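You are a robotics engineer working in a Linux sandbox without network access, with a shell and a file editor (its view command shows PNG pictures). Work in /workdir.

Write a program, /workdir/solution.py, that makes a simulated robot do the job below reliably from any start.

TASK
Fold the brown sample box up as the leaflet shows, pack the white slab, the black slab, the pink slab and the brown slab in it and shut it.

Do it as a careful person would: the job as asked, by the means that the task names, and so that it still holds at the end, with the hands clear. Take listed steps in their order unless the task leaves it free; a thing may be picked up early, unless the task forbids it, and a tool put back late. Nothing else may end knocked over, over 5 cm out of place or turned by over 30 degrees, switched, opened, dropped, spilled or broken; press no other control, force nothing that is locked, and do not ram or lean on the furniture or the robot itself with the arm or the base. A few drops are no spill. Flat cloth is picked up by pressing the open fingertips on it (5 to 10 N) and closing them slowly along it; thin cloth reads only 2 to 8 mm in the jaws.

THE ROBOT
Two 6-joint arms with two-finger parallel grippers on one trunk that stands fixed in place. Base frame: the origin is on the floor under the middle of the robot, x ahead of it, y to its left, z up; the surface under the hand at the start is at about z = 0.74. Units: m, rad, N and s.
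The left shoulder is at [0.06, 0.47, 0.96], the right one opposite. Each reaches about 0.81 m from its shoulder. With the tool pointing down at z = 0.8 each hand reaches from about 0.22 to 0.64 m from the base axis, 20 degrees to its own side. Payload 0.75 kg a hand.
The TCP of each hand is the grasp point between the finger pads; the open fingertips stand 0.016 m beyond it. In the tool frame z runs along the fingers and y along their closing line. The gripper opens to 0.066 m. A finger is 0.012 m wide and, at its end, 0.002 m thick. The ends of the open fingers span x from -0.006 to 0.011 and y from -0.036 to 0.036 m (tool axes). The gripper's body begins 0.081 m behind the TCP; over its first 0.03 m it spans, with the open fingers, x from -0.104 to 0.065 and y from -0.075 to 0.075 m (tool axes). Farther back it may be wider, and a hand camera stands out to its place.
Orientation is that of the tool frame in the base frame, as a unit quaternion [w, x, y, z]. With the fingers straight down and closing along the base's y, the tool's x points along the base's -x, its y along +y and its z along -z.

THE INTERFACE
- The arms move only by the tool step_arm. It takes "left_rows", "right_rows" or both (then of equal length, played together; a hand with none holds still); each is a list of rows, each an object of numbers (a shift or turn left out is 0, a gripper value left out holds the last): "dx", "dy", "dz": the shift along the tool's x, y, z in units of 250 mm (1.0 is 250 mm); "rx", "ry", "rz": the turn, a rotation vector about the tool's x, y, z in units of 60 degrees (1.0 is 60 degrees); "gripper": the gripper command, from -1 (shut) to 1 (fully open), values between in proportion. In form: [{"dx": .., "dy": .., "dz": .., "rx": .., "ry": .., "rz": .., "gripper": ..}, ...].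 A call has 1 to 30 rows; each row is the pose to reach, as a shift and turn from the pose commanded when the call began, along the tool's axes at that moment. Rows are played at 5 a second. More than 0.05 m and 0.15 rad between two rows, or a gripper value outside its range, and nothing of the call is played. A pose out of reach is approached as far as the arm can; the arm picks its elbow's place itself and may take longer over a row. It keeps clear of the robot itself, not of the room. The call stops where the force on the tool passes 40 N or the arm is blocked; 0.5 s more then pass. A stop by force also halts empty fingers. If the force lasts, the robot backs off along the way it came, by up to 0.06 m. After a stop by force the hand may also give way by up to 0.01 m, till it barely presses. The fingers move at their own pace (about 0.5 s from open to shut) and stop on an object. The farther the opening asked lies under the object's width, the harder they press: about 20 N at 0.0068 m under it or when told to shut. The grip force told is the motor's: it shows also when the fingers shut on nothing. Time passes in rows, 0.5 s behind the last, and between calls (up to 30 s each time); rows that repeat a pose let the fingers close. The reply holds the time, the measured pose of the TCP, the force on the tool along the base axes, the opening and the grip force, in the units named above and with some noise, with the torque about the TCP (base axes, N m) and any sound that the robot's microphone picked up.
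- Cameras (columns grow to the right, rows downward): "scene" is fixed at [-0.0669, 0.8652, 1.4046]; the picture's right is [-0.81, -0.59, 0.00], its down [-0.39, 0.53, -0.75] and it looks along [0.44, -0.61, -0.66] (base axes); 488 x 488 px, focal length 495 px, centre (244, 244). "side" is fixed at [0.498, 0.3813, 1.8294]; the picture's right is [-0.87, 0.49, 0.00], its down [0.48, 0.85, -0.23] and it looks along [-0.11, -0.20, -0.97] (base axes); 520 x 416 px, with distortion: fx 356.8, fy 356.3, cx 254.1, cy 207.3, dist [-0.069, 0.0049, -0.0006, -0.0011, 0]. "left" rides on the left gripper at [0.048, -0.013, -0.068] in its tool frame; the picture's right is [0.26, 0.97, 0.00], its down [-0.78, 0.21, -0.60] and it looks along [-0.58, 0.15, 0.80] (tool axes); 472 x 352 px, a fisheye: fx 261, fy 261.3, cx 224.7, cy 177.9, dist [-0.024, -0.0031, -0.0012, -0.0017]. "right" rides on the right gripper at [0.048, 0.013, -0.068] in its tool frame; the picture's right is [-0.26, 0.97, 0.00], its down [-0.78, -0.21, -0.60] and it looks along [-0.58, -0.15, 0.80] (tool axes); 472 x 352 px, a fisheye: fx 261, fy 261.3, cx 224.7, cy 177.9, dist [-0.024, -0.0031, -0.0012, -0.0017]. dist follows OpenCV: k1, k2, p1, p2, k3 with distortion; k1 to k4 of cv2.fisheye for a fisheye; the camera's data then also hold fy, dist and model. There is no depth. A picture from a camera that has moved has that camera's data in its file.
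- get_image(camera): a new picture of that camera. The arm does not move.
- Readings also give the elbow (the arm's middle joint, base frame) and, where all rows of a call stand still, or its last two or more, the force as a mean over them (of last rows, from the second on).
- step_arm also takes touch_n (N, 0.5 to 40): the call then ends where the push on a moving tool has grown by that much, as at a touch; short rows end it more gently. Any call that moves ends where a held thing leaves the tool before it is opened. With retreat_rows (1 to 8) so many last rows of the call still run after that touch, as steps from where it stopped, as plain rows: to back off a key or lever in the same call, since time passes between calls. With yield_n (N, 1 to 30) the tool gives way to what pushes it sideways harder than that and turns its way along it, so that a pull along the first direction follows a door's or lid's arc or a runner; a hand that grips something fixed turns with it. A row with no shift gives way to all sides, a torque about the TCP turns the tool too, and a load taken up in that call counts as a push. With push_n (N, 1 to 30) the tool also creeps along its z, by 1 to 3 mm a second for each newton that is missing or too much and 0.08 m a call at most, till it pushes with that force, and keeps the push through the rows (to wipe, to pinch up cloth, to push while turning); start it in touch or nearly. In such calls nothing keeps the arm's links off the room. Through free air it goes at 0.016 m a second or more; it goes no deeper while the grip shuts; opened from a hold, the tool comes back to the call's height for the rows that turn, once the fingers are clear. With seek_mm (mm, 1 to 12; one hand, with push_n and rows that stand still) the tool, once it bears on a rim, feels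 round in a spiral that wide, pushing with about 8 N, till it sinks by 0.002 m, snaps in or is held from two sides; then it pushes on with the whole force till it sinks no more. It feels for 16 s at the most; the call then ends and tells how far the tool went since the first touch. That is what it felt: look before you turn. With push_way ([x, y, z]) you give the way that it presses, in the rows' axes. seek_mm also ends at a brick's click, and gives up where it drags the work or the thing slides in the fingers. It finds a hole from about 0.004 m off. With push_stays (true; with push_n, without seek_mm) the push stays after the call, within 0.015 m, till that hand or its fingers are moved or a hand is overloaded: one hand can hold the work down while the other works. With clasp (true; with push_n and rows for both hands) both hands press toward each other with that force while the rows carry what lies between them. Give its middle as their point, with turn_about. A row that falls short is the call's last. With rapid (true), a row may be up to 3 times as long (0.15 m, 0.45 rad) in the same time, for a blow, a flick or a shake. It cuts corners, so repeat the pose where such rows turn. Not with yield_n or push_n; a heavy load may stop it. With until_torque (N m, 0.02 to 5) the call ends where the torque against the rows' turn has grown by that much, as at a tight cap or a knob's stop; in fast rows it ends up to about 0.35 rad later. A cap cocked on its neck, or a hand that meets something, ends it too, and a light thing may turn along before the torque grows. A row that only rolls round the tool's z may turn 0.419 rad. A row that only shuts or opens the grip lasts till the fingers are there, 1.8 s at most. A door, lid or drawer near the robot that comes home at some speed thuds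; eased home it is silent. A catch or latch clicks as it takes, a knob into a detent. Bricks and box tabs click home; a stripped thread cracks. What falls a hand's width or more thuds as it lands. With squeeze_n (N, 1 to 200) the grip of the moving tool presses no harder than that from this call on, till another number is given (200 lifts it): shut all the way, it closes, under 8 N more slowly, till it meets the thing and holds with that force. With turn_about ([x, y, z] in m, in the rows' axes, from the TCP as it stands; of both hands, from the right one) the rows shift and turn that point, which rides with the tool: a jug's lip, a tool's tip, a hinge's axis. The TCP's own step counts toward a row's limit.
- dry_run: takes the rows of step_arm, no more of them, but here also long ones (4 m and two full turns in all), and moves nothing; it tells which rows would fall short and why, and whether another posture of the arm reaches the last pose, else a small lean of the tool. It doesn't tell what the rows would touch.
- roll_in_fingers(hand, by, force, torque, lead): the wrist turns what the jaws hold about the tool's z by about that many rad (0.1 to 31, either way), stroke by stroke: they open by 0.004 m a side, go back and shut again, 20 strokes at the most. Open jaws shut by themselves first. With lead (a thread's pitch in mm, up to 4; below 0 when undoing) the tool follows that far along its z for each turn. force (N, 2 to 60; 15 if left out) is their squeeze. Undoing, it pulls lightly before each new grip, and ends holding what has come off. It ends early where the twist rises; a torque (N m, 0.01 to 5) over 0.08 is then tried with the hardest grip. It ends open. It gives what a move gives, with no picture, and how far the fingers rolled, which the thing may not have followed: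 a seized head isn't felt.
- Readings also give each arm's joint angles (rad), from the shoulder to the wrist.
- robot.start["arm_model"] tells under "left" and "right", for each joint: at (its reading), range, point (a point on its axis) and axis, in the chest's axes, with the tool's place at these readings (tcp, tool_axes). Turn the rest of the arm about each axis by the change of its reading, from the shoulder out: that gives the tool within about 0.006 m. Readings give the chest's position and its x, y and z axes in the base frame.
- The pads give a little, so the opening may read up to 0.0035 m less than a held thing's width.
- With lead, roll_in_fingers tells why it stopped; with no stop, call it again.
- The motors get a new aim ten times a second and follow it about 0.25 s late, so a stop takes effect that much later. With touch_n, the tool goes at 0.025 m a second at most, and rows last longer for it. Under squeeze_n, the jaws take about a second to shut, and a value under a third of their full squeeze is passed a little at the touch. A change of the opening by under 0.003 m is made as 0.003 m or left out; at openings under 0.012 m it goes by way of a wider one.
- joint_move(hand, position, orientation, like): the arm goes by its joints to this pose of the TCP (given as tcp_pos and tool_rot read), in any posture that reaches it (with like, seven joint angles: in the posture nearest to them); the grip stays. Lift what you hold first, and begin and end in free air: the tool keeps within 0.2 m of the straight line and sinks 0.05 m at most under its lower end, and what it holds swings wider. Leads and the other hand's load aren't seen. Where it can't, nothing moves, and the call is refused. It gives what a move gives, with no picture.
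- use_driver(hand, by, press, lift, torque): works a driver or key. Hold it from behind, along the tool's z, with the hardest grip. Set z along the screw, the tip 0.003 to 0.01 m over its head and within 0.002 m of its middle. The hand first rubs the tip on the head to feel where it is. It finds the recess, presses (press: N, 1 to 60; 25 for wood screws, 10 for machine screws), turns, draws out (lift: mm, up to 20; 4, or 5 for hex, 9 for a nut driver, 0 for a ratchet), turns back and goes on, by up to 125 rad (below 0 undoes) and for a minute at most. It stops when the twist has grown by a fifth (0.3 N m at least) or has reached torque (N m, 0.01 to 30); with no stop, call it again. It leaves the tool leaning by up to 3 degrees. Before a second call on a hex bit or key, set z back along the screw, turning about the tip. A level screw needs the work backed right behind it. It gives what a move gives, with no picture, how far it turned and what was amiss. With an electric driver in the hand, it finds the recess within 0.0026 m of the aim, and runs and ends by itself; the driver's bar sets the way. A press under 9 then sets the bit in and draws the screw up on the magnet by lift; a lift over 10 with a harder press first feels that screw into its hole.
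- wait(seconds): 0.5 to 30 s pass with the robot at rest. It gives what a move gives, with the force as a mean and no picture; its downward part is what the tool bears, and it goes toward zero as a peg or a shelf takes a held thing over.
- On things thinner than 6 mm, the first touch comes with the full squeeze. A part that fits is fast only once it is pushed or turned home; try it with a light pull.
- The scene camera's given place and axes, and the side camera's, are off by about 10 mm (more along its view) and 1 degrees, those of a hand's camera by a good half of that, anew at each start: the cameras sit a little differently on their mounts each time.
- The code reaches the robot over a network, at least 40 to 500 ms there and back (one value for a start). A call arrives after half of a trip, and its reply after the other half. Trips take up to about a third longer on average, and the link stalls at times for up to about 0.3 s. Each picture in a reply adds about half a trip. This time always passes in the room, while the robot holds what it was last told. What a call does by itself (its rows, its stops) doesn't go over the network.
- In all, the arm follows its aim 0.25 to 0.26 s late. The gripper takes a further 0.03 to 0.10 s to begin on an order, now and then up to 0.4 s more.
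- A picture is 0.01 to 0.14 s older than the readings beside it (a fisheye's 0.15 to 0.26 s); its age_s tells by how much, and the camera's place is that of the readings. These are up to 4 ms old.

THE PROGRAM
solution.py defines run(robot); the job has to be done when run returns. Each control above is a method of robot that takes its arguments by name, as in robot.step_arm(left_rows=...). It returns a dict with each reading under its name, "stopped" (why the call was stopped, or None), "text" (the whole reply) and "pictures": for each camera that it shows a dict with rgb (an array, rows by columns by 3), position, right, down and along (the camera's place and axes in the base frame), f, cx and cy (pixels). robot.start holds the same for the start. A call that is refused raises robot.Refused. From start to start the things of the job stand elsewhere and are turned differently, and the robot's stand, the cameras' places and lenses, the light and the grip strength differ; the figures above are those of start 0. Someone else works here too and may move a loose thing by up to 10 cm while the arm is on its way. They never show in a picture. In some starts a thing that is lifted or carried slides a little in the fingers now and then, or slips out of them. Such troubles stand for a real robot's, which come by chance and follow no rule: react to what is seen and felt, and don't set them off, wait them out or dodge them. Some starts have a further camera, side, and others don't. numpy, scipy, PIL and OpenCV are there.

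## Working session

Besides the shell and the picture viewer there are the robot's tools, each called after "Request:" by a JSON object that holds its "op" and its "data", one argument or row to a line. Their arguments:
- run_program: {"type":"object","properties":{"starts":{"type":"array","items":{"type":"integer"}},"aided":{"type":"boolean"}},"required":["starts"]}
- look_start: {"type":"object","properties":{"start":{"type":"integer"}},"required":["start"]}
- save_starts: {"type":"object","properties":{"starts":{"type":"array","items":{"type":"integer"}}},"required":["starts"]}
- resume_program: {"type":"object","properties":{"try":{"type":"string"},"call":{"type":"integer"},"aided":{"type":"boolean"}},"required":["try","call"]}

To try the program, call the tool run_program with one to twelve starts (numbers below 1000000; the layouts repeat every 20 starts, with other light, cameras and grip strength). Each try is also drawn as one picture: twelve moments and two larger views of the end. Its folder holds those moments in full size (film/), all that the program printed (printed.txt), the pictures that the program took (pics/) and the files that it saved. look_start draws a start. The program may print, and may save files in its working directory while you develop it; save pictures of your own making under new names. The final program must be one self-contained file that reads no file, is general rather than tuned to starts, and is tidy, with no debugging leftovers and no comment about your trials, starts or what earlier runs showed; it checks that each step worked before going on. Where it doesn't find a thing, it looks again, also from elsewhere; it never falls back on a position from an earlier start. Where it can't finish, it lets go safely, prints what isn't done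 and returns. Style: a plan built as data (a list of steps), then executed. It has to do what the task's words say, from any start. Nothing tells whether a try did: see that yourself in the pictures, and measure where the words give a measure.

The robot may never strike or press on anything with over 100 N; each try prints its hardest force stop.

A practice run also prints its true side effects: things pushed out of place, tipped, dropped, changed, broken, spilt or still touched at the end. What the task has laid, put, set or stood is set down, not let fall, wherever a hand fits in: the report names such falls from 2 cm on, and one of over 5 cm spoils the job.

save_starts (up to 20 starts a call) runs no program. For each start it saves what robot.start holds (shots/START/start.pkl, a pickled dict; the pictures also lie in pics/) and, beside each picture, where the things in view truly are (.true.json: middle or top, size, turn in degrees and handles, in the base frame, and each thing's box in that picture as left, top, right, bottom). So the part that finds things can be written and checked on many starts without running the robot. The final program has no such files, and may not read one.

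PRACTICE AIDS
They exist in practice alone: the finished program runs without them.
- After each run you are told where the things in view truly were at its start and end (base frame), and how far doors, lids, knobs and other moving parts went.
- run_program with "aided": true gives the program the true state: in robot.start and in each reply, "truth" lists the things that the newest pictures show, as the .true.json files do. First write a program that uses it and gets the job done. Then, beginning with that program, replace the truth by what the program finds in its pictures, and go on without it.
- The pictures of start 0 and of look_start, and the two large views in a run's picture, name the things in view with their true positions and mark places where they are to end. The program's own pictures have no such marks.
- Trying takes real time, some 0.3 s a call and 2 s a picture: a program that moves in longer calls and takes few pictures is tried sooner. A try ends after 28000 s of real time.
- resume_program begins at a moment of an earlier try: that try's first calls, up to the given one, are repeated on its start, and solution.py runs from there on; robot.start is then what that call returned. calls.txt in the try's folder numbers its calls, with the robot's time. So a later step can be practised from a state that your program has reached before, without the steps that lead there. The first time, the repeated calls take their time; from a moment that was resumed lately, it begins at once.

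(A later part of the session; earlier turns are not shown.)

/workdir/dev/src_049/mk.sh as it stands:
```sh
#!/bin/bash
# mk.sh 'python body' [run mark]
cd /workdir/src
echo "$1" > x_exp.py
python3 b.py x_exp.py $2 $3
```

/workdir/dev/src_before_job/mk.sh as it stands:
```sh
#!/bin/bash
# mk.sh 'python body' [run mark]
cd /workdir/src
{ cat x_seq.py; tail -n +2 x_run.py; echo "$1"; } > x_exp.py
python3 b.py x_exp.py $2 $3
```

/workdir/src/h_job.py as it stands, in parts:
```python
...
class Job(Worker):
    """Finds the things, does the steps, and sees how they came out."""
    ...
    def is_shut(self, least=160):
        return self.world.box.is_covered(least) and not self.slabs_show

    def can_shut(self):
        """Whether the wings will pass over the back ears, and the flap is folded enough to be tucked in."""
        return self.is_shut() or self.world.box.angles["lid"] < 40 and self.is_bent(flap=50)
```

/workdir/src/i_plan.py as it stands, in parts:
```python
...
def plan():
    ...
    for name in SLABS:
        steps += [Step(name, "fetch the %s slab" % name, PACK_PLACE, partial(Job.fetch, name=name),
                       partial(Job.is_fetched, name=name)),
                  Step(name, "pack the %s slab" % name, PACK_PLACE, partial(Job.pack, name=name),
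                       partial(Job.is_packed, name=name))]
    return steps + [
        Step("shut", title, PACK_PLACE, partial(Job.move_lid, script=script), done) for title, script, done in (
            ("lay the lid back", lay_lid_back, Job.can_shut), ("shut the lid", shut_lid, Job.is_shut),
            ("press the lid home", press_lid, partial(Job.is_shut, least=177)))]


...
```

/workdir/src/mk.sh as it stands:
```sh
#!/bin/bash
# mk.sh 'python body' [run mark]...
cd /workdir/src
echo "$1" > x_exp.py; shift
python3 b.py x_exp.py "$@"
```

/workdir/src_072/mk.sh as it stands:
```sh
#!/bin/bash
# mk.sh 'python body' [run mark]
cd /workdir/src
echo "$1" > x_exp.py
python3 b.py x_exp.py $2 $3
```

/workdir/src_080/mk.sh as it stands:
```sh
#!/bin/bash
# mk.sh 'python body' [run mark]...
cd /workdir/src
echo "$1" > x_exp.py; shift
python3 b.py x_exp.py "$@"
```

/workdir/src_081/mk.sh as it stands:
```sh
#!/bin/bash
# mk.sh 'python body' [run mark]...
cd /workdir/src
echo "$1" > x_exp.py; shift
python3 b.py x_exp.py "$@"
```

```bash
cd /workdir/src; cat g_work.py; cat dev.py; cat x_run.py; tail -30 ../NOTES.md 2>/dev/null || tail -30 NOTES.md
```

```text
# ---------------------------------------------------------------- carrying scripts out

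DOWN = np.diag([-1.0, 1.0, -1.0])
LOW_THINGS = 0.775
HIGH = {"left": Pose(np.array([0.33, 0.28, 1.06]), Ry(0.25) @ DOWN, OPEN),
        "right": Pose(np.array([0.33, -0.30, 1.0]), DOWN, OPEN)}


class Worker:
    """Takes the hands to where scripts begin, and plays the scripts."""

    def __init__(self, robot):
        self.world = World()
        self.body = Body(robot, self.world)
        self.arms = self.body.arms
        self.doubts = []

    def picture(self, camera):
        picture = self.body.robot.get_image(camera=camera)["pictures"][camera]
        return View(camera, picture, *((self.arms[camera].q, self.arms[camera].gap) if camera in HANDS else ()))

    def box_points(self):
        """Points of the box, and of the other shapes that it may have till it has been seen again."""
        return np.vstack([carry(shape.frames, MARK)[::3] for shape in [self.world.box] + self.doubts])

    def clearance(self, pose, box_points):
        """How far the gripper is above everything that stands on the table."""
        points = hull(pose)
        near = np.linalg.norm(points[:, None, :2] - box_points[:, :2], axis=2) < 0.07
        return min(np.min(points[:, 2] - np.where(near, box_points[:, 2], LOW_THINGS).max(1).clip(LOW_THINGS)),
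                   0.1 - 50 * max(cramped(pose), on_platform(pose)))

    def route(self, hand, q):
        """The lowest poses over the hand and over the posture q that a straight way in the joints joins freely."""
        arm, box_points = self.arms[hand], self.box_points()
        ends = []
        for start in (arm.last.q, q):
            poses, qs = [arm.pose_at(start, arm.last.gap)], [start]
            for _ in range(14):
                pose = raised(poses[-1], 0.02)
                while not arm.postures(pose):
                    pose = pose._replace(p=pose.p + 0.005 * unit(SHOULDER[hand] - pose.p + HAND * pose.R[:, 2]))
                poses.append(pose)
            lowest = next((i for i, pose in enumerate(poses) if self.clearance(pose, box_points) > 0.02), 14)
            ends.append([(pose, arm.follow(poses[:i + 1], start)[-1]) for i, pose in enumerate(poses) if i >= lowest])
        ways = []
        for (i, (up, qa)), (j, (over, qb)) in product(*(list(enumerate(end))[::2] for end in ends)):
            if leeway(np.array([qa, qb])) > 0.02:
                free = min(self.clearance(arm.pose_at(between_q, OPEN), box_points)
                           for between_q in np.linspace(qa, qb, 13))
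                ways.append((max(0, 0.02 - free) * 1000 + i + j, up, qb))
                if ways[-1][0] == 0:
                    break
        if not ways:
            raise Failed("the %s hand has no way there" % hand)
        return min(ways, key=lambda way: way[0])[1:]

    def reach(self, hand, pose, q):
        """Up, across and down to the pose, in the posture q."""
        arm = self.arms[hand]
        up, across = self.route(hand, q)
        if np.linalg.norm(up.p - arm.aim.p) > 0.005:
            self.body.play(hand, Move([up]))
        self.body.travel(hand, across)
        self.body.play(hand, Move([arm.aim._replace(gap=pose.gap), pose, pose]))
        arm.trim()

    def choose(self, hand, scripts, easy=0.0):
        """Of several ways to do a thing (each a list of moves), the one that suits the arm, and its first posture."""
        cost, index, q = self.arms[hand].easiest(scripts, easy)
        if cost > 8:
            raise NoRoom("the %s hand has no room to work there" % hand)
        return index, q

    def go(self, hand, poses):
        """Goes to the first of the poses that suits the arm."""
        for pose in poses:
            cost, _, q = self.arms[hand].easiest([[Move([pose])]])
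            if cost < 2:
                return self.reach(hand, pose, q)
        raise Failed("the %s hand has no room to look from there" % hand)

    def let_go(self, hand):
        """Stops pressing, opens the jaws and draws them back; where they are caught, opens them wider and rises."""
        arm = self.arms[hand]
        try:
            self.body.play(hand, Move([raised(arm.pose_at(arm.q, arm.last.gap), 0.003)]))
            self.body.play(hand, release(arm.aim, min(OPEN, max(arm.gap + 0.01, 0.02)), 0.04))
        except Failed:
            pose = arm.aim._replace(gap=min(OPEN, arm.gap + 0.015))
            self.body.play(hand, Move([pose, pose, raised(pose, 0.05)], step=0.01))

    def play(self, hand, moves):
        try:
            for move in moves:
                self.body.play(hand, move)
        except Failed:
            self.let_go(hand)
            raise

    def view_of(self, hand, target, heading, height=0.15):
        """A picture of a point, with the fingers straight down and the camera looking along the heading."""
        box_points = self.box_points()

        def pose_for(heading):
            for rise in np.arange(0, 0.2, 0.02):
                p = target + Rz(heading) @ np.array([-0.68, 0, 1]) * (height + rise)
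                pose = Pose(np.r_[np.clip(p[0], 0.27, 0.52), p[1:]], Rz(heading) @ DOWN, OPEN)
                if self.clearance(pose, box_points) > 0.025:
                    break
            return pose

        poses = [pose_for(heading + change) for change in (0, 0.3, -0.3, 0.6, -0.6)]
        self.go(hand, [pose._replace(p=pose.p + k * (HIGH[hand].p - pose.p)) for k in (0, 0.3, 0.6) for pose in poses])
        return self.picture(hand)


# ================= development harness (not part of the final program)
import pickle, base64, time, traceback
np.set_printoptions(linewidth=200, suppress=True, precision=1)
TRUE = {'left side': 'side-', 'right side': 'side+', 'left front ear': 'front ear-', 'right front ear': 'front ear+', 'left back ear': 'back ear-', 'right back ear': 'back ear+',
        'front wall': 'front', 'wall top': 'rim', 'inner wall': 'inner', 'back wall': 'back', 'lid': 'lid', 'lid flap': 'flap', 'left lid wing': 'wing-', 'right lid wing': 'wing+'}
ABBR = {'side-': 'S-', 'side+': 'S+', 'front ear-': 'FE-', 'front ear+': 'FE+', 'back ear-': 'BE-', 'back ear+': 'BE+', 'front': 'F', 'rim': 'R', 'inner': 'I', 'back': 'B', 'lid': 'L', 'flap': 'FL', 'wing-': 'W-', 'wing+': 'W+'}
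class Spy:
    def __init__(self, robot):
        self.r, self.n, self.start, self.Refused, self.truth, self.heard = robot, 0, robot.start, robot.Refused, {}, ''
        self.note(robot.start)
    def note(self, r):
        self.truth.update({t['name']: t for t in r.get('truth', [])})
        self.heard += ' '.join(re.findall(r'heard: .*', r.get('text', '')))
        if r.get('stopped') and LOG: log('  STOP@%d' % self.n, r['stopped'][:110])
    def __getattr__(self, k):
        f = getattr(self.r, k)
        def call(*a, **kw):
            r = f(*a, **kw); self.n += 1; self.note(r); return r
        return call
LOG = open('log.txt', 'w') if 'run' in globals() and not globals().get('OFFLINE') else None
def log(*a):
    LOG.write(' '.join(map(str, a)) + '\n'); LOG.flush()
class Dev(Job):
    KEEP = ('moved', 'packed')
    def __init__(self, robot):
        super().__init__(Spy(robot)); self.spy = self.body.robot; self.nsaved = 0; self.shown = {}; self.gauge = None; self.title = 'start'; self.t0 = time.time(); self.doubts_ = None
        play = self.body.play
        def logged(hand, move):
            self.depth += 1
            try: play(hand, move)
            finally:
                self.depth -= 1; note(hand, 'in' if self.inside else 'free')
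                if self.inside and not self.depth: self.say('  .', hand)
        self.joint_log = []; self.depth = 0; travel = self.body.travel
        def note(hand, kind):
            a = self.arms[hand]; self.joint_log.append((hand, kind, self.title, a.last.q.copy(), a.last.side.copy(), a.last.press, a.bias.copy(), a.q.copy(), a.gap, tuple(a.last.command), np.r_[self.body.reply[hand + '_wrist_force'], self.body.reply[hand + '_torque']]))
        def travelled(hand, q): travel(hand, q); note(hand, 'travel')
        self.body.play = logged; self.body.travel = travelled; self.inside = False
        if STATE:
            ds = [pickle.loads(base64.b64decode(s)) for s in STATE]; c = lambda t: np.array(t.get('brown sample box', {'centre': [0, 0, 0]})['centre'])
            d = min(ds, key=lambda d: sum(np.abs(d['arms'][h][1][0] - a.q).sum() for h, a in self.arms.items()) + 100 * np.abs(c(d['truth']) - c(self.spy.truth)).sum())
            self.spy.n, self.gauge = d['n'], d['gauge']; self.spy.truth = {**d['truth'], **self.spy.truth}
            self.world.x.update({k: lying(v, v[3], v[2]) if k in SLABS and len(v) == 4 else v for k, v in d['x'].items()}); self.world.mount = d['mount']
            for k, v in d.get('more', {}).items(): setattr(self, k, v)
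            for h, a in self.arms.items(): a.bias, a.last = d['arms'][h][0], Row(*d['arms'][h][1])
    def mark(self):
        pickle.dump(dict(n=self.spy.n, gauge=self.gauge, truth=self.spy.truth, x=self.world.x, mount=self.world.mount, more={k: getattr(self, k, None) for k in self.KEEP},
                         arms={h: (a.bias, tuple(a.last)) for h, a in self.arms.items()}), open('mark_%d.pkl' % self.spy.n, 'wb'))
    def play(self, hand, moves):
        self.inside = True
        try: super().play(hand, moves)
        finally: self.inside = False
    def tplace(self):
        b = self.spy.truth['brown sample box']; return np.array([b['centre'][0], b['centre'][1], math.radians(b['yaw'])])
    def tangles(self):
        A = {n: self.spy.truth['brown sample box ' + k]['now'] for k, n in TRUE.items() if 'brown sample box ' + k in self.spy.truth}
        if 'the lid' in self.title and 'lid' in A:
            l = self.spy.truth['brown sample box lid']; v = np.subtract(l['centre'], l['pivot']) @ Rz(self.tplace()[2])
            A['back'] = (math.degrees(math.atan2(v[2], v[1])) + 60) % 360 - 60 - A['lid']
        return A
    def tbox(self):
        if 'brown sample box' not in self.spy.truth: return None
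        if self.gauge is None: self.gauge = self.tplace(), self.world.x['box'].copy()
        t0, b0 = self.gauge
        return self.world.box.changed(self.tangles(), b0 + np.r_[(Rz(b0[2] - t0[2]) @ flat(self.tplace() - t0))[:2], (self.tplace() - t0)[2]])
    def say(self, tag, hand='left'):
        a = self.arms[hand]; s = ''
        if 'brown sample box' in self.spy.truth:
            b = self.spy.truth['brown sample box']; A = self.tangles()
            s = 'box %d,%d y%d' % (*(np.array(b['centre'][:2]) * 1000).round(), b['yaw']) + (' t%d' % b['tilt'] if b['tilt'] else '')
            s += ''.join(' %s=%.0f' % (ABBR[k], v) for k, v in A.items() if abs(v - self.shown.get(k, 0)) > (1.2 if k == 'front' else 2.5))
            self.shown.update({k: v for k, v in A.items() if abs(v - self.shown.get(k, 0)) > (1.2 if k == 'front' else 2.5)})
        if tag == '  .': tag += ' e%s F%s g%.1f' % (((a.pose_at(a.q, 0).p - a.aim.p) * 1000).round().astype(int), np.round(self.body.reply[hand + '_wrist_force']).astype(int), a.gap * 1000) + ('/%d' % g if (g := self.body.reply[hand + '_grasp_force']) > 3 else '')
        if tag.startswith('  .') and self.title == 'fold the inner wall down' and (t := self.tbox()):
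            P = a.pose_at(a.q, a.gap); tips = sorted((P.p + P.R @ [TIP_X, k * a.gap / 2, TIP] for k in (1, -1)), key=lambda p: p[1] - p[2] * .1)
            s += ' tips ' + ' '.join('%.0f,%.0f' % (t.own(p)[1] * 1000 + 96.5, (p[2] - TABLE) * 1000) for p in tips)
        if tag.startswith('  .') and self.title == 'shut the lid' and (t := self.tbox()):
            P = a.pose_at(a.q, a.gap); tips = sorted((P.p + P.R @ [TIP_X, k * a.gap / 2, TIP] for k in (1, -1)), key=lambda p: -p[1])
            (u, v), tip = [((p - t.frames[n][1]) @ t.frames[n][0] - [0, .3295, -.0015]) * 1000 for p, n in zip(tips, ('lid', 'flap'))], t.on('flap', (0, .373))
            s += ' a%.0f(%+.0f) b%.0f(%+.0f) tip %.0f,%.0f' % (-u[1], -u[2], v[1], -v[2], t.own(tip)[1] * 1000, (tip[2] - TABLE) * 1000)
        log(tag, '|', s, self.spy.heard); self.spy.heard = ''
    def keep(self, tag, views, **more):
        t = self.tbox(); self.nsaved += 1
        pickle.dump(dict(tag=tag, title=self.title, views=[(v.name, v.lens, v.joints, v.gap) for v in views], x={k: x.copy() for k, x in self.world.x.items()}, mount=dict(self.world.mount),
                         true=t and (t.place, t.angles), truth=dict(self.spy.truth), **more), open('views_%03d.pkl' % self.nsaved, 'wb'))
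    def picture(self, camera):
        v = super().picture(camera); self.recent = (getattr(self, 'recent', []) + [v])[-8:]; return v
    def survey(self, guesses, loose=(), sure=True):
        settle = self.world.settle
        def watched(views, guesses, loose):
            fit = settle(views, guesses, loose); b, t = self.world.box, self.tbox()
            self.keep('survey', views, guesses=[(g.place, g.angles) for g in guesses], loose=list(loose))
            self.say('  survey#%d q%.2f %s' % (self.nsaved, fit.share, ' '.join('%s%.0f' % (ABBR[k], b.angles[k]) for k in loose)) + (' d%s %s' % (((b.place - t.place) * [1000, 1000, 57]).round().astype(int),
                     ' '.join('%s%+.0f' % (ABBR[k], b.angles[k] - t.angles[k]) for k in CREASES if abs(b.angles[k] - t.angles[k]) > 4)) if t else ''))
            return fit
        self.world.settle = watched
        try: return super().survey(guesses, loose, sure)
        finally: del self.world.settle
    def find_box(self, guesses):
        g = super().find_box(guesses); t = self.tbox(); self.keep('find', self.recent[-2:], guesses=[(g.place, g.angles) for g in guesses])
        self.say('  find#%d %s' % (self.nsaved, t and (g[0].place - t.place) * [1000, 1000, 57])); return g
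    def look_closely(self):
        o = self.world.x['box'].copy(); r = super().look_closely(); r2 = (self.world.x['box'] - o) * [1000, 1000, 57]; self.keep('standoff', self.recent[-1:]); self.say('  standoff#%d %s %s q%.2f' % (self.nsaved, r, r2, self.world.tally([self.world.match(self.recent[-1], 'box', 2)]).share)); return r
    def slab(self, name):
        t = self.spy.truth.get(name + ' slab')
        return '%s est %s' % (name, self.world.x[name] * [1000, 1000, 1000, 57.3, 57.3, 57.3]) + (' true %s y%d t%d' % (np.array(t['centre']) * 1000, t['yaw'], t['tilt']) if t else '')
    def see_slab(self, hand, name):
        old = self.world.x[name].copy()
        try: return super().see_slab(hand, name)
        finally: self.keep('see', self.recent[-1:], name=name, old=old); self.say('  see#%d %s %s q%.2f' % (self.nsaved, hand, self.slab(name), self.world.tally([self.world.match(self.recent[-1], name, 2)]).share))
    def seek_slab(self, name, places):
        try: return super().seek_slab(name, places)
        finally: self.keep('seek', self.recent[-3:], name=name, places=places); self.say('  seek#%d %s' % (self.nsaved, self.slab(name)))
def run(robot):
    W = Dev(robot); steps = plan()
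    def wrap(step):
        def do(job, step_, leave):
            W.title = step.title; W.mark(); log('== %s (mark %d, %.0f s)' % (step.title, W.spy.n, time.time() - W.t0))
            try: return step.do(job, step, leave)
            except Failed as e: log('  FAILED', e); raise Failed('@%d ' % W.spy.n + str(e)[-90:])
            finally:
                if step.stage == 'slabs' and W.knows_slabs(): W.keep('slabs', W.recent[-6:]); [log('  ', W.slab(k)) for k in SLABS]
        return step._replace(do=do)
    try:
        if not STATE:
            W.find_blank(); W.tbox(); W.keep('blank', W.recent[-7:]); W.say('calib %s efforts %.1f %.1f' % (W.world.x['left'] * 1000, W.effort(1), W.effort(-1)))
        steps = [wrap(s) for s in plan()]
        if STATE and FROM: steps = steps[next(i for i, s in enumerate(steps) if s.stage == FROM):]
        steps = steps[:next((i + 1 for i, s in enumerate(steps) if s.title == UNTIL), len(steps))]
        execute(W, steps); print('DONE', end=' ')
    except (Failed, Lost) as e: print('STOPPED', e)
    except Exception: print(traceback.format_exc()[-900:])
    pickle.dump(W.joint_log, open('joints.pkl', 'wb')); W.picture('scene'); W.say('end'); print('%d calls %.0f s' % (W.spy.n, time.time() - W.t0))
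UNTIL = FROM = None
exec(SEQ_SRC)
def survey(W, name):
    box = W.world.box
    Y = .2 if name.startswith(('lw', 'flap', 'wing')) else .1 if name == 'back' else -.04 if name in ('pitch', 'front', 'rim', 'inner', 'press') else 0
    views = []
    for h in HEADINGS:
        try: views.append(W.view_of(box.point(0, Y, .02 + (.05 if Y > .15 else 0)), math.radians(h)))
        except Failed as e: print('view', h, e)
    W.keep(name, views)
    t = W.tbox(); W.world.box = t
    q = W.world.fit(views, {'box': (t.place, (.002, .002, .015)), **{k: (W.world.x[k].copy(), .03) for k in CREASES}}, (5, 3, 2))
    W.say('%s q%.2f d%s' % (name, q, (W.world.x['box'] - t.place) * [1000, 1000, 57]))
    W.world.box = t.changed(place=W.world.x['box'])
def standoff(W, creep):
    if creep: W.look_closely()
    else: W.keep('standoff', [W.picture('left')])
def folding(W, begin=None, end=None):
    W.at_start = partial(standoff, W)
    if not STATE:
        W.go('right', [Pose(np.array([.33, -.33, 1.02]), DOWN, OPEN)])
        print('calib %.2f' % W.calibrate(), W.world.x['left'] * 1000); W.tbox(); W.first = W.easier_side()
    W.KEEP = ('first',); SEQ = sequence(W.first); names = [s[0] for s in SEQ]
    for k in range(names.index(begin) if begin else 0, names.index(end) + 1 if end else len(SEQ)):
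        name, place, scripts, done = SEQ[k]
        place = SEQ[min(k + 1, len(SEQ) - 1)][1] or place
        for attempt in range(3):
            if done(W.world.box.angles): break
            W.verbose = name in VERBOSE
            try: W.fold(scripts, place, name.startswith('lift'))
            except Failed as e: print('  FAILED', name, str(e)[-150:])
            survey(W, name)
        else:
            if not done(W.world.box.angles): return False
        W.mark(name)
    return True
def slabtruth(W):
    return ' '.join('%s %d,%d,%d y%d t%d' % (k[:3], *np.round(np.array(t['centre']) * 1000), t['yaw'], t['tilt']) for k in SLABS for t in [W.spy.truth[k + ' slab']])
def packing(W, names=SLABS):
    W.at_start = partial(standoff, W)
    if 'white' not in W.world.x:
        print('slabs q%.2f' % W.find_slabs(), W.world.x['right'] * 1000); W.keep('slabs', W.views)
        print([np.round((W.world.x[k][:2] - W.spy.truth[k + ' slab']['centre'][:2]) * 1000) for k in SLABS]); W.mark('slabs')
    for name in names:
        W.verbose = name in VERBOSE
        W.view_of(W.world.box.point(0, 0, 0), -1.2)
        W.carry_slab('right', name, np.array([*RELAY, 0, TABLE]), .781, LEANS); W.keep('pick', W.views); W.go('right', [PARKED])
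        box = W.world.box
        W.carry_slab('left', name, np.r_[box.point(*SLABS[name].bed)[:2], box.place[2], TABLE + CARD], .805, [(0, 0), (8, 0), (-8, 0)]); W.keep('pack', W.views)
        W.mark(name)
    survey(W, 'packed'); print(slabtruth(W)); W.mark('packed')
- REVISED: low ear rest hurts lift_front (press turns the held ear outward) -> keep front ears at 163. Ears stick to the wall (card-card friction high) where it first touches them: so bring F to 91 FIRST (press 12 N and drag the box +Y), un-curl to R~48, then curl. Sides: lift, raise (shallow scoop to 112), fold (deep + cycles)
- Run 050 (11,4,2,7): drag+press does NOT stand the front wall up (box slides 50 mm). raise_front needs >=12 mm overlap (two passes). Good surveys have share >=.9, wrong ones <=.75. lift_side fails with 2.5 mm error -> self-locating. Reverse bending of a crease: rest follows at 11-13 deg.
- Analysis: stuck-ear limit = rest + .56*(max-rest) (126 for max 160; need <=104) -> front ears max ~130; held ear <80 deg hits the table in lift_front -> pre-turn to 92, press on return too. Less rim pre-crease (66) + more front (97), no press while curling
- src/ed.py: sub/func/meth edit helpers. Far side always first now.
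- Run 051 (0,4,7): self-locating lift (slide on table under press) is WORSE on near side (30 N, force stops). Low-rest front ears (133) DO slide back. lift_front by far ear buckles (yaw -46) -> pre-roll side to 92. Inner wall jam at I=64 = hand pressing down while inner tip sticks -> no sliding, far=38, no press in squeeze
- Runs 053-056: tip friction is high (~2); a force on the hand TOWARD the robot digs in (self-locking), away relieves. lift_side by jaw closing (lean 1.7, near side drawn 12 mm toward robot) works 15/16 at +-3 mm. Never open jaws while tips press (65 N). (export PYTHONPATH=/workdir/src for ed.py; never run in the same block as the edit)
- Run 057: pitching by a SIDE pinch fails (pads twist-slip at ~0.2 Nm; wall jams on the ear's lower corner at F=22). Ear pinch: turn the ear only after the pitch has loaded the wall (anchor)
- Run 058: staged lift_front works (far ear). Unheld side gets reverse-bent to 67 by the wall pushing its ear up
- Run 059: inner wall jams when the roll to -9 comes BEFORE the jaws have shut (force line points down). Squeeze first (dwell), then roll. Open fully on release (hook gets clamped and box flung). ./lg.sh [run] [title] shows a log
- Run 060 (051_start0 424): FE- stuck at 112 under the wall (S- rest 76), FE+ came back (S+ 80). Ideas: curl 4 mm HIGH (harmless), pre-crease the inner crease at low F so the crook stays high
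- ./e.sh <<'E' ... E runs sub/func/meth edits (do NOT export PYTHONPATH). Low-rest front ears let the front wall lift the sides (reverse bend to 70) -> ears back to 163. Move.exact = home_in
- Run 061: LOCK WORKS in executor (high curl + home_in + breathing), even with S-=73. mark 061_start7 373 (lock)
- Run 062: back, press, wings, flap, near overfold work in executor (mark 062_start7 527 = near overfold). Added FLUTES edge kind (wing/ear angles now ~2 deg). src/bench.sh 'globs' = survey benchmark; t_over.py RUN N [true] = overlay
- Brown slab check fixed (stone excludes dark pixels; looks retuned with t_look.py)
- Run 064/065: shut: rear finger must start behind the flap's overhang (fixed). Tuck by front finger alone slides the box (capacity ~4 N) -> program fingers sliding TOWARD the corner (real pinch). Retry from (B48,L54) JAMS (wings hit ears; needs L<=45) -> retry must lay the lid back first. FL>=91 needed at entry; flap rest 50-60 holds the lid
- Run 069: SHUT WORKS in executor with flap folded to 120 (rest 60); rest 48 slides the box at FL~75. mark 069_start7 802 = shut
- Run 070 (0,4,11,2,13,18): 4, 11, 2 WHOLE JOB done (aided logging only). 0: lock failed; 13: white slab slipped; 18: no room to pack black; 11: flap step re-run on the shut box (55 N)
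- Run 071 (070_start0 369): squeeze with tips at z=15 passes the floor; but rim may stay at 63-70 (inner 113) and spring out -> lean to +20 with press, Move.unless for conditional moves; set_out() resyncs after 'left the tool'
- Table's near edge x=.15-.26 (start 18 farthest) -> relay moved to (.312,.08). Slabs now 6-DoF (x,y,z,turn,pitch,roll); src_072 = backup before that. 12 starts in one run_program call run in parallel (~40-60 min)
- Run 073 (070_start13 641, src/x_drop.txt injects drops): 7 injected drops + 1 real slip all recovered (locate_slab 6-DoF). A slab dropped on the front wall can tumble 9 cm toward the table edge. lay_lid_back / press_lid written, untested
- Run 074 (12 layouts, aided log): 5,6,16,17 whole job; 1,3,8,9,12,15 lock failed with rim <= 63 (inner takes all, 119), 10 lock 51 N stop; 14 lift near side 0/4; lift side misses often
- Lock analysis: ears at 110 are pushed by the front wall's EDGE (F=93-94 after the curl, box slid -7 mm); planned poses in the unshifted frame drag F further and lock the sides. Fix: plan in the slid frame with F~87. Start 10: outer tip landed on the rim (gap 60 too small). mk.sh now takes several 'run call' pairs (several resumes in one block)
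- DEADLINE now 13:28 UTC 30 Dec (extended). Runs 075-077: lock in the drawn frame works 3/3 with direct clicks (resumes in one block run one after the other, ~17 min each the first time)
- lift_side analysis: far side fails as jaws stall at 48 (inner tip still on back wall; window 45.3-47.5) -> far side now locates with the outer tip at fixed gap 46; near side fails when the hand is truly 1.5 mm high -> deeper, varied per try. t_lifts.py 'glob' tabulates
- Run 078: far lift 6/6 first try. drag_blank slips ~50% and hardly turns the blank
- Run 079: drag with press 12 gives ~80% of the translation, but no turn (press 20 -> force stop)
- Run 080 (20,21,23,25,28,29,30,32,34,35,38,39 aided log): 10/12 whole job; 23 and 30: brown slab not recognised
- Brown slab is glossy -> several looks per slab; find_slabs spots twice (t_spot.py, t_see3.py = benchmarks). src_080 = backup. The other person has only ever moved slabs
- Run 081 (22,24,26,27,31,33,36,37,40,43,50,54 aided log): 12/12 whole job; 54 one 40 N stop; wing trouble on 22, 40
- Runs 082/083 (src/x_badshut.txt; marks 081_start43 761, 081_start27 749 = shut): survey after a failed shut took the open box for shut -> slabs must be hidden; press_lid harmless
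```

```bash
cd /workdir; ./e.sh <<'E'
sub('i_plan.py','("press the lid home", press_lid, partial(Job.is_shut, least=177)))]','("press the lid home", press_lid, Job.is_home))]')
sub('h_job.py','''    def can_shut(self):''','''    def is_home(self):
        """A lid that has been pressed home is allowed the few degrees by which the pictures may be off."""
        return self.is_shut(173 if self.tries["press the lid home"] else 177)

    def can_shut(self):''')
E
cd src; ./mk.sh "$(cat x_badshut.txt; echo "MODE='B'")" 081_start43 761 081_start27 749; tail -5 ../solution.py; grep -n "is_home" ../solution.py
```

```text
    if step.title=='shut the lid' and self.tries[step.title]==1: BAD.append(1)
    try: _do(self, step, leave, script)
    finally: BAD.clear()
Job.move_lid=_once
MODE='B'
1766:    def is_home(self):
1830:            ("press the lid home", press_lid, Job.is_home))]
```

Request:
{"op": "resume_program", "data": {
  "try": "081_start43",
  "call": 761,
  "aided": true
}}

```text
start 43: the program ran to its end; ended at 1397 s after 60 calls; force stops 0; side effects: none; picture: runs/085_start43/film.png
truly, at the start (base frame, m): brown sample box middle [0.413, 0.29, 0.741], turned 6.0 degrees; white slab middle [0.481, -0.088, 0.759], turned -40.0 degrees; brown sample box inside top [0.413, 0.292, 0.743], turned 6.0 degrees; black slab middle [0.548, -0.148, 0.759], turned -45.0 degrees; pink slab middle [0.551, -0.009, 0.759], turned -43.0 degrees; brown slab middle [0.618, -0.069, 0.759], turned -38.0 degrees; sage tin lid middle [0.43, -0.83, 0.933], turned 180.0 degrees; sage paint tin middle [0.43, -0.83, 0.865], turned 180.0 degrees; mixing pot middle [0.63, -0.83, 0.85], turned -90.0 degrees; brown sample box left side middle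 [0.296, 0.279, 0.741], turned to 0.0 degrees (shut 90.0, open 0.0); brown sample box left front ear middle [0.308, 0.157, 0.741], turned to -0.0 degrees (shut 90.0, open 0.0); brown sample box front wall middle [0.425, 0.169, 0.741], turned to -0.0 degrees (shut 90.0, open 0.0); brown sample box wall top middle [0.428, 0.14, 0.741], turned to -0.0 degrees (shut 90.0, open 0.0); brown sample box left back ear middle [0.285, 0.4, 0.741], turned to 0.0 degrees (shut 90.0, open 0.0); brown sample box inner wall middle [0.43, 0.112, 0.741], turned to 0.0 degrees (shut 90.0, open 0.0); brown sample box back wall middle [0.401, 0.412, 0.741], turned to -0.0 degrees (shut 90.0, open 0.0)
truly, at the end (base frame, m): brown sample box middle [0.374, 0.25, 0.741], turned 0.0 degrees; white slab middle [0.411, 0.296, 0.753], turned -1.0 degrees; black slab middle [0.339, 0.297, 0.753], turned 0.0 degrees; pink slab middle [0.409, 0.216, 0.753], turned 0.0 degrees; brown slab middle [0.337, 0.216, 0.753], turned 0.0 degrees; brown sample box wall top middle [0.375, 0.157, 0.793], turned to 89.7 degrees (shut 90.0, open 0.0); brown sample box right lid wing middle [0.461, 0.255, 0.769], turned to 90.7 degrees (shut 90.0, open 0.0); brown sample box right side middle [0.466, 0.251, 0.767], turned to 89.6 degrees (shut 90.0, open 0.0); brown sample box lid middle [0.374, 0.258, 0.789], turned to 94.4 degrees (shut 90.0, open 0.0); brown sample box inner wall middle [0.375, 0.161, 0.767], turned to 89.5 degrees (shut 90.0, open 0.0); brown sample box lid flap middle [0.375, 0.165, 0.765], turned to 85.3 degrees (shut 90.0, open 0.0); brown sample box front wall middle [0.375, 0.154, 0.767], turned to 89.4 degrees (shut 90.0, open 0.0); brown sample box right back ear middle [0.437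, 0.344, 0.767], turned to 89.5 degrees (shut 90.0, open 0.0); brown sample box back wall middle [0.374, 0.348, 0.767], turned to 87.6 degrees (shut 90.0, open 0.0); brown sample box left lid wing middle [0.287, 0.255, 0.769], turned to 89.9 degrees (shut 90.0, open 0.0); brown sample box left side middle [0.283, 0.25, 0.767], turned to 89.6 degrees (shut 90.0, open 0.0)
truly, parts that move: brown sample box left side turns from 90 (shut) to 0 (open) degrees: 0 at the start, 0 to 89.6 on the way, 89.6 at the end; brown sample box left front ear turns from 90 (shut) to 0 (open) degrees: -0 at the start, -0 to 89.6 on the way, 89.6 at the end; brown sample box front wall turns from 90 (shut) to 0 (open) degrees: -0 at the start, -0 to 89.4 on the way, 89.4 at the end; brown sample box wall top turns from 90 (shut) to 0 (open) degrees: -0 at the start, -0 to 89.9 on the way, 89.7 at the end; brown sample box left back ear turns from 90 (shut) to 0 (open) degrees: 0 at the start, 0 to 89.6 on the way, 89.6 at the end; brown sample box inner wall turns from 90 (shut) to 0 (open) degrees: 0 at the start, 0 to 89.5 on the way, 89.5 at the end; brown sample box back wall turns from 90 (shut) to 0 (open) degrees: -0 at the start, -0 to 87.6 on the way, 87.6 at the end; brown sample box right side turns from 90 (shut) to 0 (open) degrees: 89.1 at the start, 89.1 to 89.6 on the way, 89.6 at the end
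DONE 821 calls 151 s
```

```bash
cd /workdir; cat runs/085_start43/log.txt | cut -c1-220
```

```text
== shut the lid (mark 761, 0 s)
  survey#1 q0.92 B25 L-1 FL60 d[-2  1  1]  | box 375,248 y0 S-=89 S+=89 FE-=90 FE+=90 BE-=82 BE+=82 F=89 R=90 I=89 B=23 FL=59 W-=90 W+=91 
  standoff#2 True [ 0.7  1.2 -0. ] q0.98 | box 375,248 y0 
  . e[0 1 2] F[3 2 5] g66.0 | box 375,248 y0 a-7(+22) b-18(-49) tip 314,141 
  . e[ 0  1 -1] F[-11   6  -6] g66.0 | box 375,248 y0 BE-=89 BE+=89 B=78 L=11 a20(-0) b44(-53) tip 74,257 
  . e[0 2 1] F[-10  11   1] g66.0 | box 375,248 y0 B=90 L=69 a26(-0) b38(+17) tip -108,92 
  . e[-1 -1 -2] F[-2  2 -8] g66.0 | box 375,248 y0 B=38 L=28 a47(-271) b243(-236) tip 188,234 
  survey#3 q0.90 B34 L33 d[-3  0  1] L+5 FL+17 | box 375,248 y0 BE-=85 BE+=85 
== shut the lid (mark 786, 59 s)
  survey#4 q0.91 B35 L31 FL60 d[-2  0  1] W++5 | box 375,248 y0 
  standoff#5 True [ 1.5  1.5 -0.3] q0.97 | box 375,248 y0 
  . e[0 1 0] F[3 0 6] g66.0 | box 375,248 y0 a12(+24) b10(-53) tip 188,234 
  . e[1 1 0] F[-11   9  -1] g66.0 | box 375,248 y0 B=76 L=46 a14(+1) b57(-12) tip -30,206 
  . e[1 1 1] F[-9 11  1] g66.0 | box 375,248 y0 B=90 L=69 a24(-1) b40(+19) tip -108,92 
  . e[0 0 1] F[-10  12   1] g56.1 | box 375,248 y0 a28(-1) b35(+1) tip -108,92 
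  . e[ 0 -1  2] F[-10  12   0] g47.4 | box 375,248 y0 B=85 L=74 FL=83 a25(+1) b34(+0) tip -90,77 
  . e[-1 -3  1] F[-10  14   2] g32.8 | box 375,249 y0 FL=109 a22(-2) b31(+1) tip -71,70 
  . e[-1 -2  1] F[-12  15   3] g32.6 | box 374,250 y0 L=80 a22(-1) b30(+0) tip -73,54 
  . e[-1 -3  1] F[ 12 -19  -4] g27.9 | box 374,250 y0 L=84 FL=100 a20(-1) b21(-0) tip -80,40 
  . e[0 1 0] F[ 10 -11  -2] g50.5 | box 374,250 y0 L=87 FL=91 a20(-1) b4(+29) tip -86,28 
  . e[-1  3 -6] F[ 6 -5 12] g50.2 | box 374,250 y0 L=94 FL=85 a22(-1) b0(+26) tip -86,2 
  . e[0 0 0] F[-3  2 -9] g50.3 | box 374,250 y0 a20(+25) b-25(+31) tip -86,2 
  . e[-1 -1  1] F[-2  3 -7] g66.0 | box 374,250 y0 a33(+216) b-216(+49) tip -86,2 
  survey#6 q0.93 B87 L93 d[-1  0  0] BE+-6 W++5 BE--8 W--8 | box 374,250 y0 BE-=90 BE+=90 
end | box 374,250 y0 
```

```bash
cd /workdir/src; ./mk.sh "$(cat x_badshut.txt; echo "MODE='C'")" 081_start43 761 081_start27 749; tail -1 ../solution.py
```

```text
MODE='C'
```

Request:
{"op": "resume_program", "data": {
  "try": "081_start43",
  "call": 761,
  "aided": true
}}

```text
start 43: the program ran to its end; ended at 1546 s after 142 calls; force stops 2, the hardest at 52 N; side effects: none; picture: runs/086_start43/film.png
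truly, at the start (base frame, m): brown sample box middle [0.413, 0.29, 0.741], turned 6.0 degrees; white slab middle [0.481, -0.088, 0.759], turned -40.0 degrees; brown sample box inside top [0.413, 0.292, 0.743], turned 6.0 degrees; black slab middle [0.548, -0.148, 0.759], turned -45.0 degrees; pink slab middle [0.551, -0.009, 0.759], turned -43.0 degrees; brown slab middle [0.618, -0.069, 0.759], turned -38.0 degrees; sage tin lid middle [0.43, -0.83, 0.933], turned 180.0 degrees; sage paint tin middle [0.43, -0.83, 0.865], turned 180.0 degrees; mixing pot middle [0.63, -0.83, 0.85], turned -90.0 degrees; brown sample box left side middle [0.296, 0.279, 0.741], turned to 0.0 degrees (shut 90.0, open 0.0); brown sample box left front ear middle [0.308, 0.157, 0.741], turned to -0.0 degrees (shut 90.0, open 0.0); brown sample box front wall middle [0.425, 0.169, 0.741], turned to -0.0 degrees (shut 90.0, open 0.0); brown sample box wall top middle [0.428, 0.14, 0.741], turned to -0.0 degrees (shut 90.0, open 0.0); brown sample box left back ear middle [0.285, 0.4, 0.741], turned to 0.0 degrees (shut 90.0, open 0.0); brown sample box inner wall middle [0.43, 0.112, 0.741], turned to 0.0 degrees (shut 90.0, open 0.0); brown sample box back wall middle [0.401, 0.412, 0.741], turned to -0.0 degrees (shut 90.0, open 0.0)
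truly, at the end (base frame, m): brown sample box middle [0.381, 0.156, 0.741], turned -1.0 degrees; white slab middle [0.418, 0.202, 0.753], turned -2.0 degrees; brown sample box inside top [0.381, 0.157, 0.743], turned -1.0 degrees; black slab middle [0.347, 0.205, 0.753], turned -1.0 degrees; pink slab middle [0.415, 0.123, 0.753], turned -1.0 degrees; brown slab middle [0.343, 0.124, 0.753], turned -1.0 degrees; brown sample box right side middle [0.473, 0.154, 0.767], turned to 89.1 degrees (shut 90.0, open 0.0); brown sample box wall top middle [0.379, 0.062, 0.793], turned to 89.7 degrees (shut 90.0, open 0.0); brown sample box right back ear middle [0.447, 0.251, 0.767], turned to 82.5 degrees (shut 90.0, open 0.0); brown sample box inner wall middle [0.379, 0.066, 0.767], turned to 89.5 degrees (shut 90.0, open 0.0); brown sample box front wall middle [0.379, 0.059, 0.767], turned to 89.4 degrees (shut 90.0, open 0.0); brown sample box right lid wing middle [0.473, 0.374, 0.811], turned to 90.2 degrees (shut 90.0, open 0.0); brown sample box back wall middle [0.384, 0.278, 0.744], turned to 5.9 degrees (shut 90.0, open 0.0); brown sample box left side middle [0.289, 0.158, 0.767], turned to 89.1 degrees (shut 90.0, open 0.0); brown sample box left back ear middle [0.32, 0.254, 0.767], turned to 82.8 degrees (shut 90.0, open 0.0); sample job board middle [0.549, -0.079, 0.744], turned -42.0 degrees
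truly, parts that move: brown sample box left side turns from 90 (shut) to 0 (open) degrees: 0 at the start, 0 to 89.5 on the way, 89.1 at the end; brown sample box left front ear turns from 90 (shut) to 0 (open) degrees: -0 at the start, -0 to -0 on the way, -0 at the end; brown sample box front wall turns from 90 (shut) to 0 (open) degrees: -0 at the start, -0 to 89.4 on the way, 89.4 at the end; brown sample box wall top turns from 90 (shut) to 0 (open) degrees: -0 at the start, -0 to 89.9 on the way, 89.7 at the end; brown sample box left back ear turns from 90 (shut) to 0 (open) degrees: 0 at the start, 0 to 96.6 on the way, 82.8 at the end; brown sample box inner wall turns from 90 (shut) to 0 (open) degrees: 0 at the start, 0 to 89.5 on the way, 89.5 at the end; brown sample box back wall turns from 90 (shut) to 0 (open) degrees: -0 at the start, -0 to 78.8 on the way, 5.9 at the end; brown sample box right side turns from 90 (shut) to 0 (open) degrees: 89.1 at the start, 89.1 to 89.2 on the way, 89.1 at the end
Trouble at 'shut the lid': @851 at 52 N (the readings are from after the stop); the commanded pose is now the measured one
Trouble at 'shut the lid': @902 at 45 N (the readings are from after the stop); the commanded pose is now the measured one
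STOPPED could not shut the lid
903 calls 307 s
```

```bash
cd /workdir; cat $(ls -d runs/0* | tail -1)/log.txt | cut -c1-220
```

```text
== shut the lid (mark 761, 0 s)
  survey#1 q0.91 B25 L-0 FL60 d[-2  1  1]  | box 375,248 y0 S-=89 S+=89 FE-=90 FE+=90 BE-=82 BE+=82 F=89 R=90 I=89 B=23 FL=59 W-=90 W+=91 
  standoff#2 True [ 0.2  0.8 -0.1] q0.99 | box 375,248 y0 
  . e[-1  1  1] F[3 1 6] g66.0 | box 375,248 y0 a-6(+23) b-19(-49) tip 314,141 
  . e[ 0  1 -1] F[-10   7  -6] g66.0 | box 375,248 y0 BE-=89 BE+=89 B=79 L=11 a20(+1) b44(-52) tip 71,256 
  . e[0 1 1] F[-10  10   2] g66.0 | box 375,248 y0 B=90 L=69 a24(-1) b40(+18) tip -108,92 
  . e[-1  1  3] F[-1  0 27] g66.0 | box 375,248 y0 L=89 FL=2 a32(-0) b34(-1) tip -130,55 
  . e[ 0 -1  0] F[-2  2 -8] g66.0 | box 375,248 y0 L=82 FL=24 a29(+1) b35(+9) tip -127,61 
  . e[-1 -1 -1] F[-1  1 -8] g66.0 | box 375,248 y0 B=48 L=47 a-58(-164) b158(-178) tip 90,258 
  survey#3 q0.92 B47 L49 d[-2 -1  1] W++4 | box 375,248 y0 BE-=86 BE+=86 
== lay the lid back (mark 789, 70 s)
  survey#4 q0.93 B48 L48 FL28 d[-2  0  1] W++8 | box 375,248 y0 
  standoff#5 True [-1.   3.  -0.7] q0.93 | box 375,248 y0 
  . e[0 0 1] F[ 12 -11   2] g39.9 | box 375,248 y0 
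  . e[0 1 0] F[11 -9  1] g1.9/28 | box 375,248 y0 FL=28 
  . e[0 0 2] F[ 4 -2  8] g1.9/28 | box 375,249 y0 BE-=83 BE+=82 B=7 L=43 FL=63 
  . e[0 0 0] F[6 0 5] g1.9/27 | box 375,249 y0 B=0 L=8 FL=119 
  . e[ 0  0 -1] F[-1 -2 -2] g1.9/28 | box 375,249 y0 B=14 L=21 FL=65 
  . e[ 1  1 -1] F[-2  1 -8] g29.9 | box 375,249 y0 B=11 FL=60 
  survey#6 q0.92 B13 L19 d[-2  0  0]  | box 375,249 y0 
== shut the lid (mark 820, 130 s)
  survey#7 q0.92 B10 L22 FL61 d[-2  1  0]  | box 375,249 y0 
  standoff#8 True [ 0.   0.7 -0.2] q0.99 | box 375,249 y0 
  . e[0 0 1] F[3 0 6] g66.0 | box 375,249 y0 a-5(+23) b-16(-51) tip 299,152 
  . e[-1  2 -1] F[-10   7  -2] g66.0 | box 375,249 y0 BE-=87 BE+=87 B=54 L=62 a2(+1) b62(-6) tip 1,208 
  STOP@835 stopped in row 12 (left hand): the force on the tool passed its limit at 52 N (the readings are from after the
  . e[0 0 0] F[-1  0  2] g66.0 | box 384,158 y0 BE-=97 BE+=97 B=57 a49(-1) b41(-41) tip -15,197 
  . e[0 1 6] F[-1  2 -8] g66.0 | box 384,158 y0 BE-=87 BE+=87 a42(-0) b44(-36) tip -10,202 
  . e[0 1 6] F[-1  2 -8] g66.0 | box 384,158 y0 B=54 a4(+1) b62(-10) tip 9,214 
  find#9 [ 0.6  3.2 -0.9] | box 384,158 y0 BE-=83 BE+=82 B=6 L=23 
  survey#10 q0.90 B8 L20 d[-1 -1  1]  | box 384,158 y0 
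  FAILED stopped in row 12 (left hand): the force on the tool passed its limit at 52 N (the readings are from after the stop); the commanded pose is now the measured one
== shut the lid (mark 851, 203 s)
  survey#11 q0.91 B6 L23 FL61 d[-1  1  1]  | box 384,158 y0 
  standoff#12 True [ 1.4 -0.5 -0.5] q0.98 | box 384,158 y0 
  . e[1 0 0] F[  8 -11  -5] g25.3 | box 384,158 y0 a298(-95) b-69(-306) tip 306,140 
  . e[ 0  1 -1] F[ 8 -9  0] g1.9/28 | box 384,158 y0 a297(-94) b-69(-305) tip 306,140 
  . e[ 0 -2  0] F[  9 -10   0] g2.0/28 | box 374,246 y-1 a297(-94) b-69(-304) tip 306,140 
  . e[-1  0 -1] F[-3  2 -9] g19.9 | box 374,246 y-1 a276(-128) b-29(-303) tip 306,140 
  survey#13 q0.87  d[-2  1  0]  | box 374,246 y-1 
  standoff#14 True [ 0.4  0.6 -0. ] q0.98 | box 374,246 y-1 
  . e[1 1 1] F[3 1 6] g65.8 | box 374,246 y-1 a-6(+23) b-19(-50) tip 306,140 
  . e[1 1 0] F[-10   8  -3] g66.0 | box 374,246 y-1 BE+=87 B=56 L=62 a2(+1) b63(-4) tip -7,204 
  STOP@886 stopped in row 12 (left hand): the force on the tool passed its limit at 45 N (the readings are from after the
  . e[0 0 0] F[ 4 -4  4] g66.0 | box 381,156 y-1 BE-=97 BE+=97 a48(+1) b39(-39) tip -19,197 
  . e[-1  1  6] F[-1  1 -8] g66.0 | box 381,156 y-1 BE-=87 BE+=87 a41(+1) b42(-34) tip -14,202 
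  . e[-1  2  6] F[-2  2 -7] g66.0 | box 381,156 y-1 a2(+1) b63(-9) tip 9,215 
  find#15 [ 3.2  2.2 -1.1] | box 381,156 y-1 BE-=83 BE+=82 B=6 L=23 
  survey#16 q0.89 B8 L21 d[0 0 0]  | box 381,156 y-1 
  FAILED stopped in row 12 (left hand): the force on the tool passed its limit at 45 N (the readings are from after the stop); the commanded pose is now the measured one
end | box 381,156 y-1 
```

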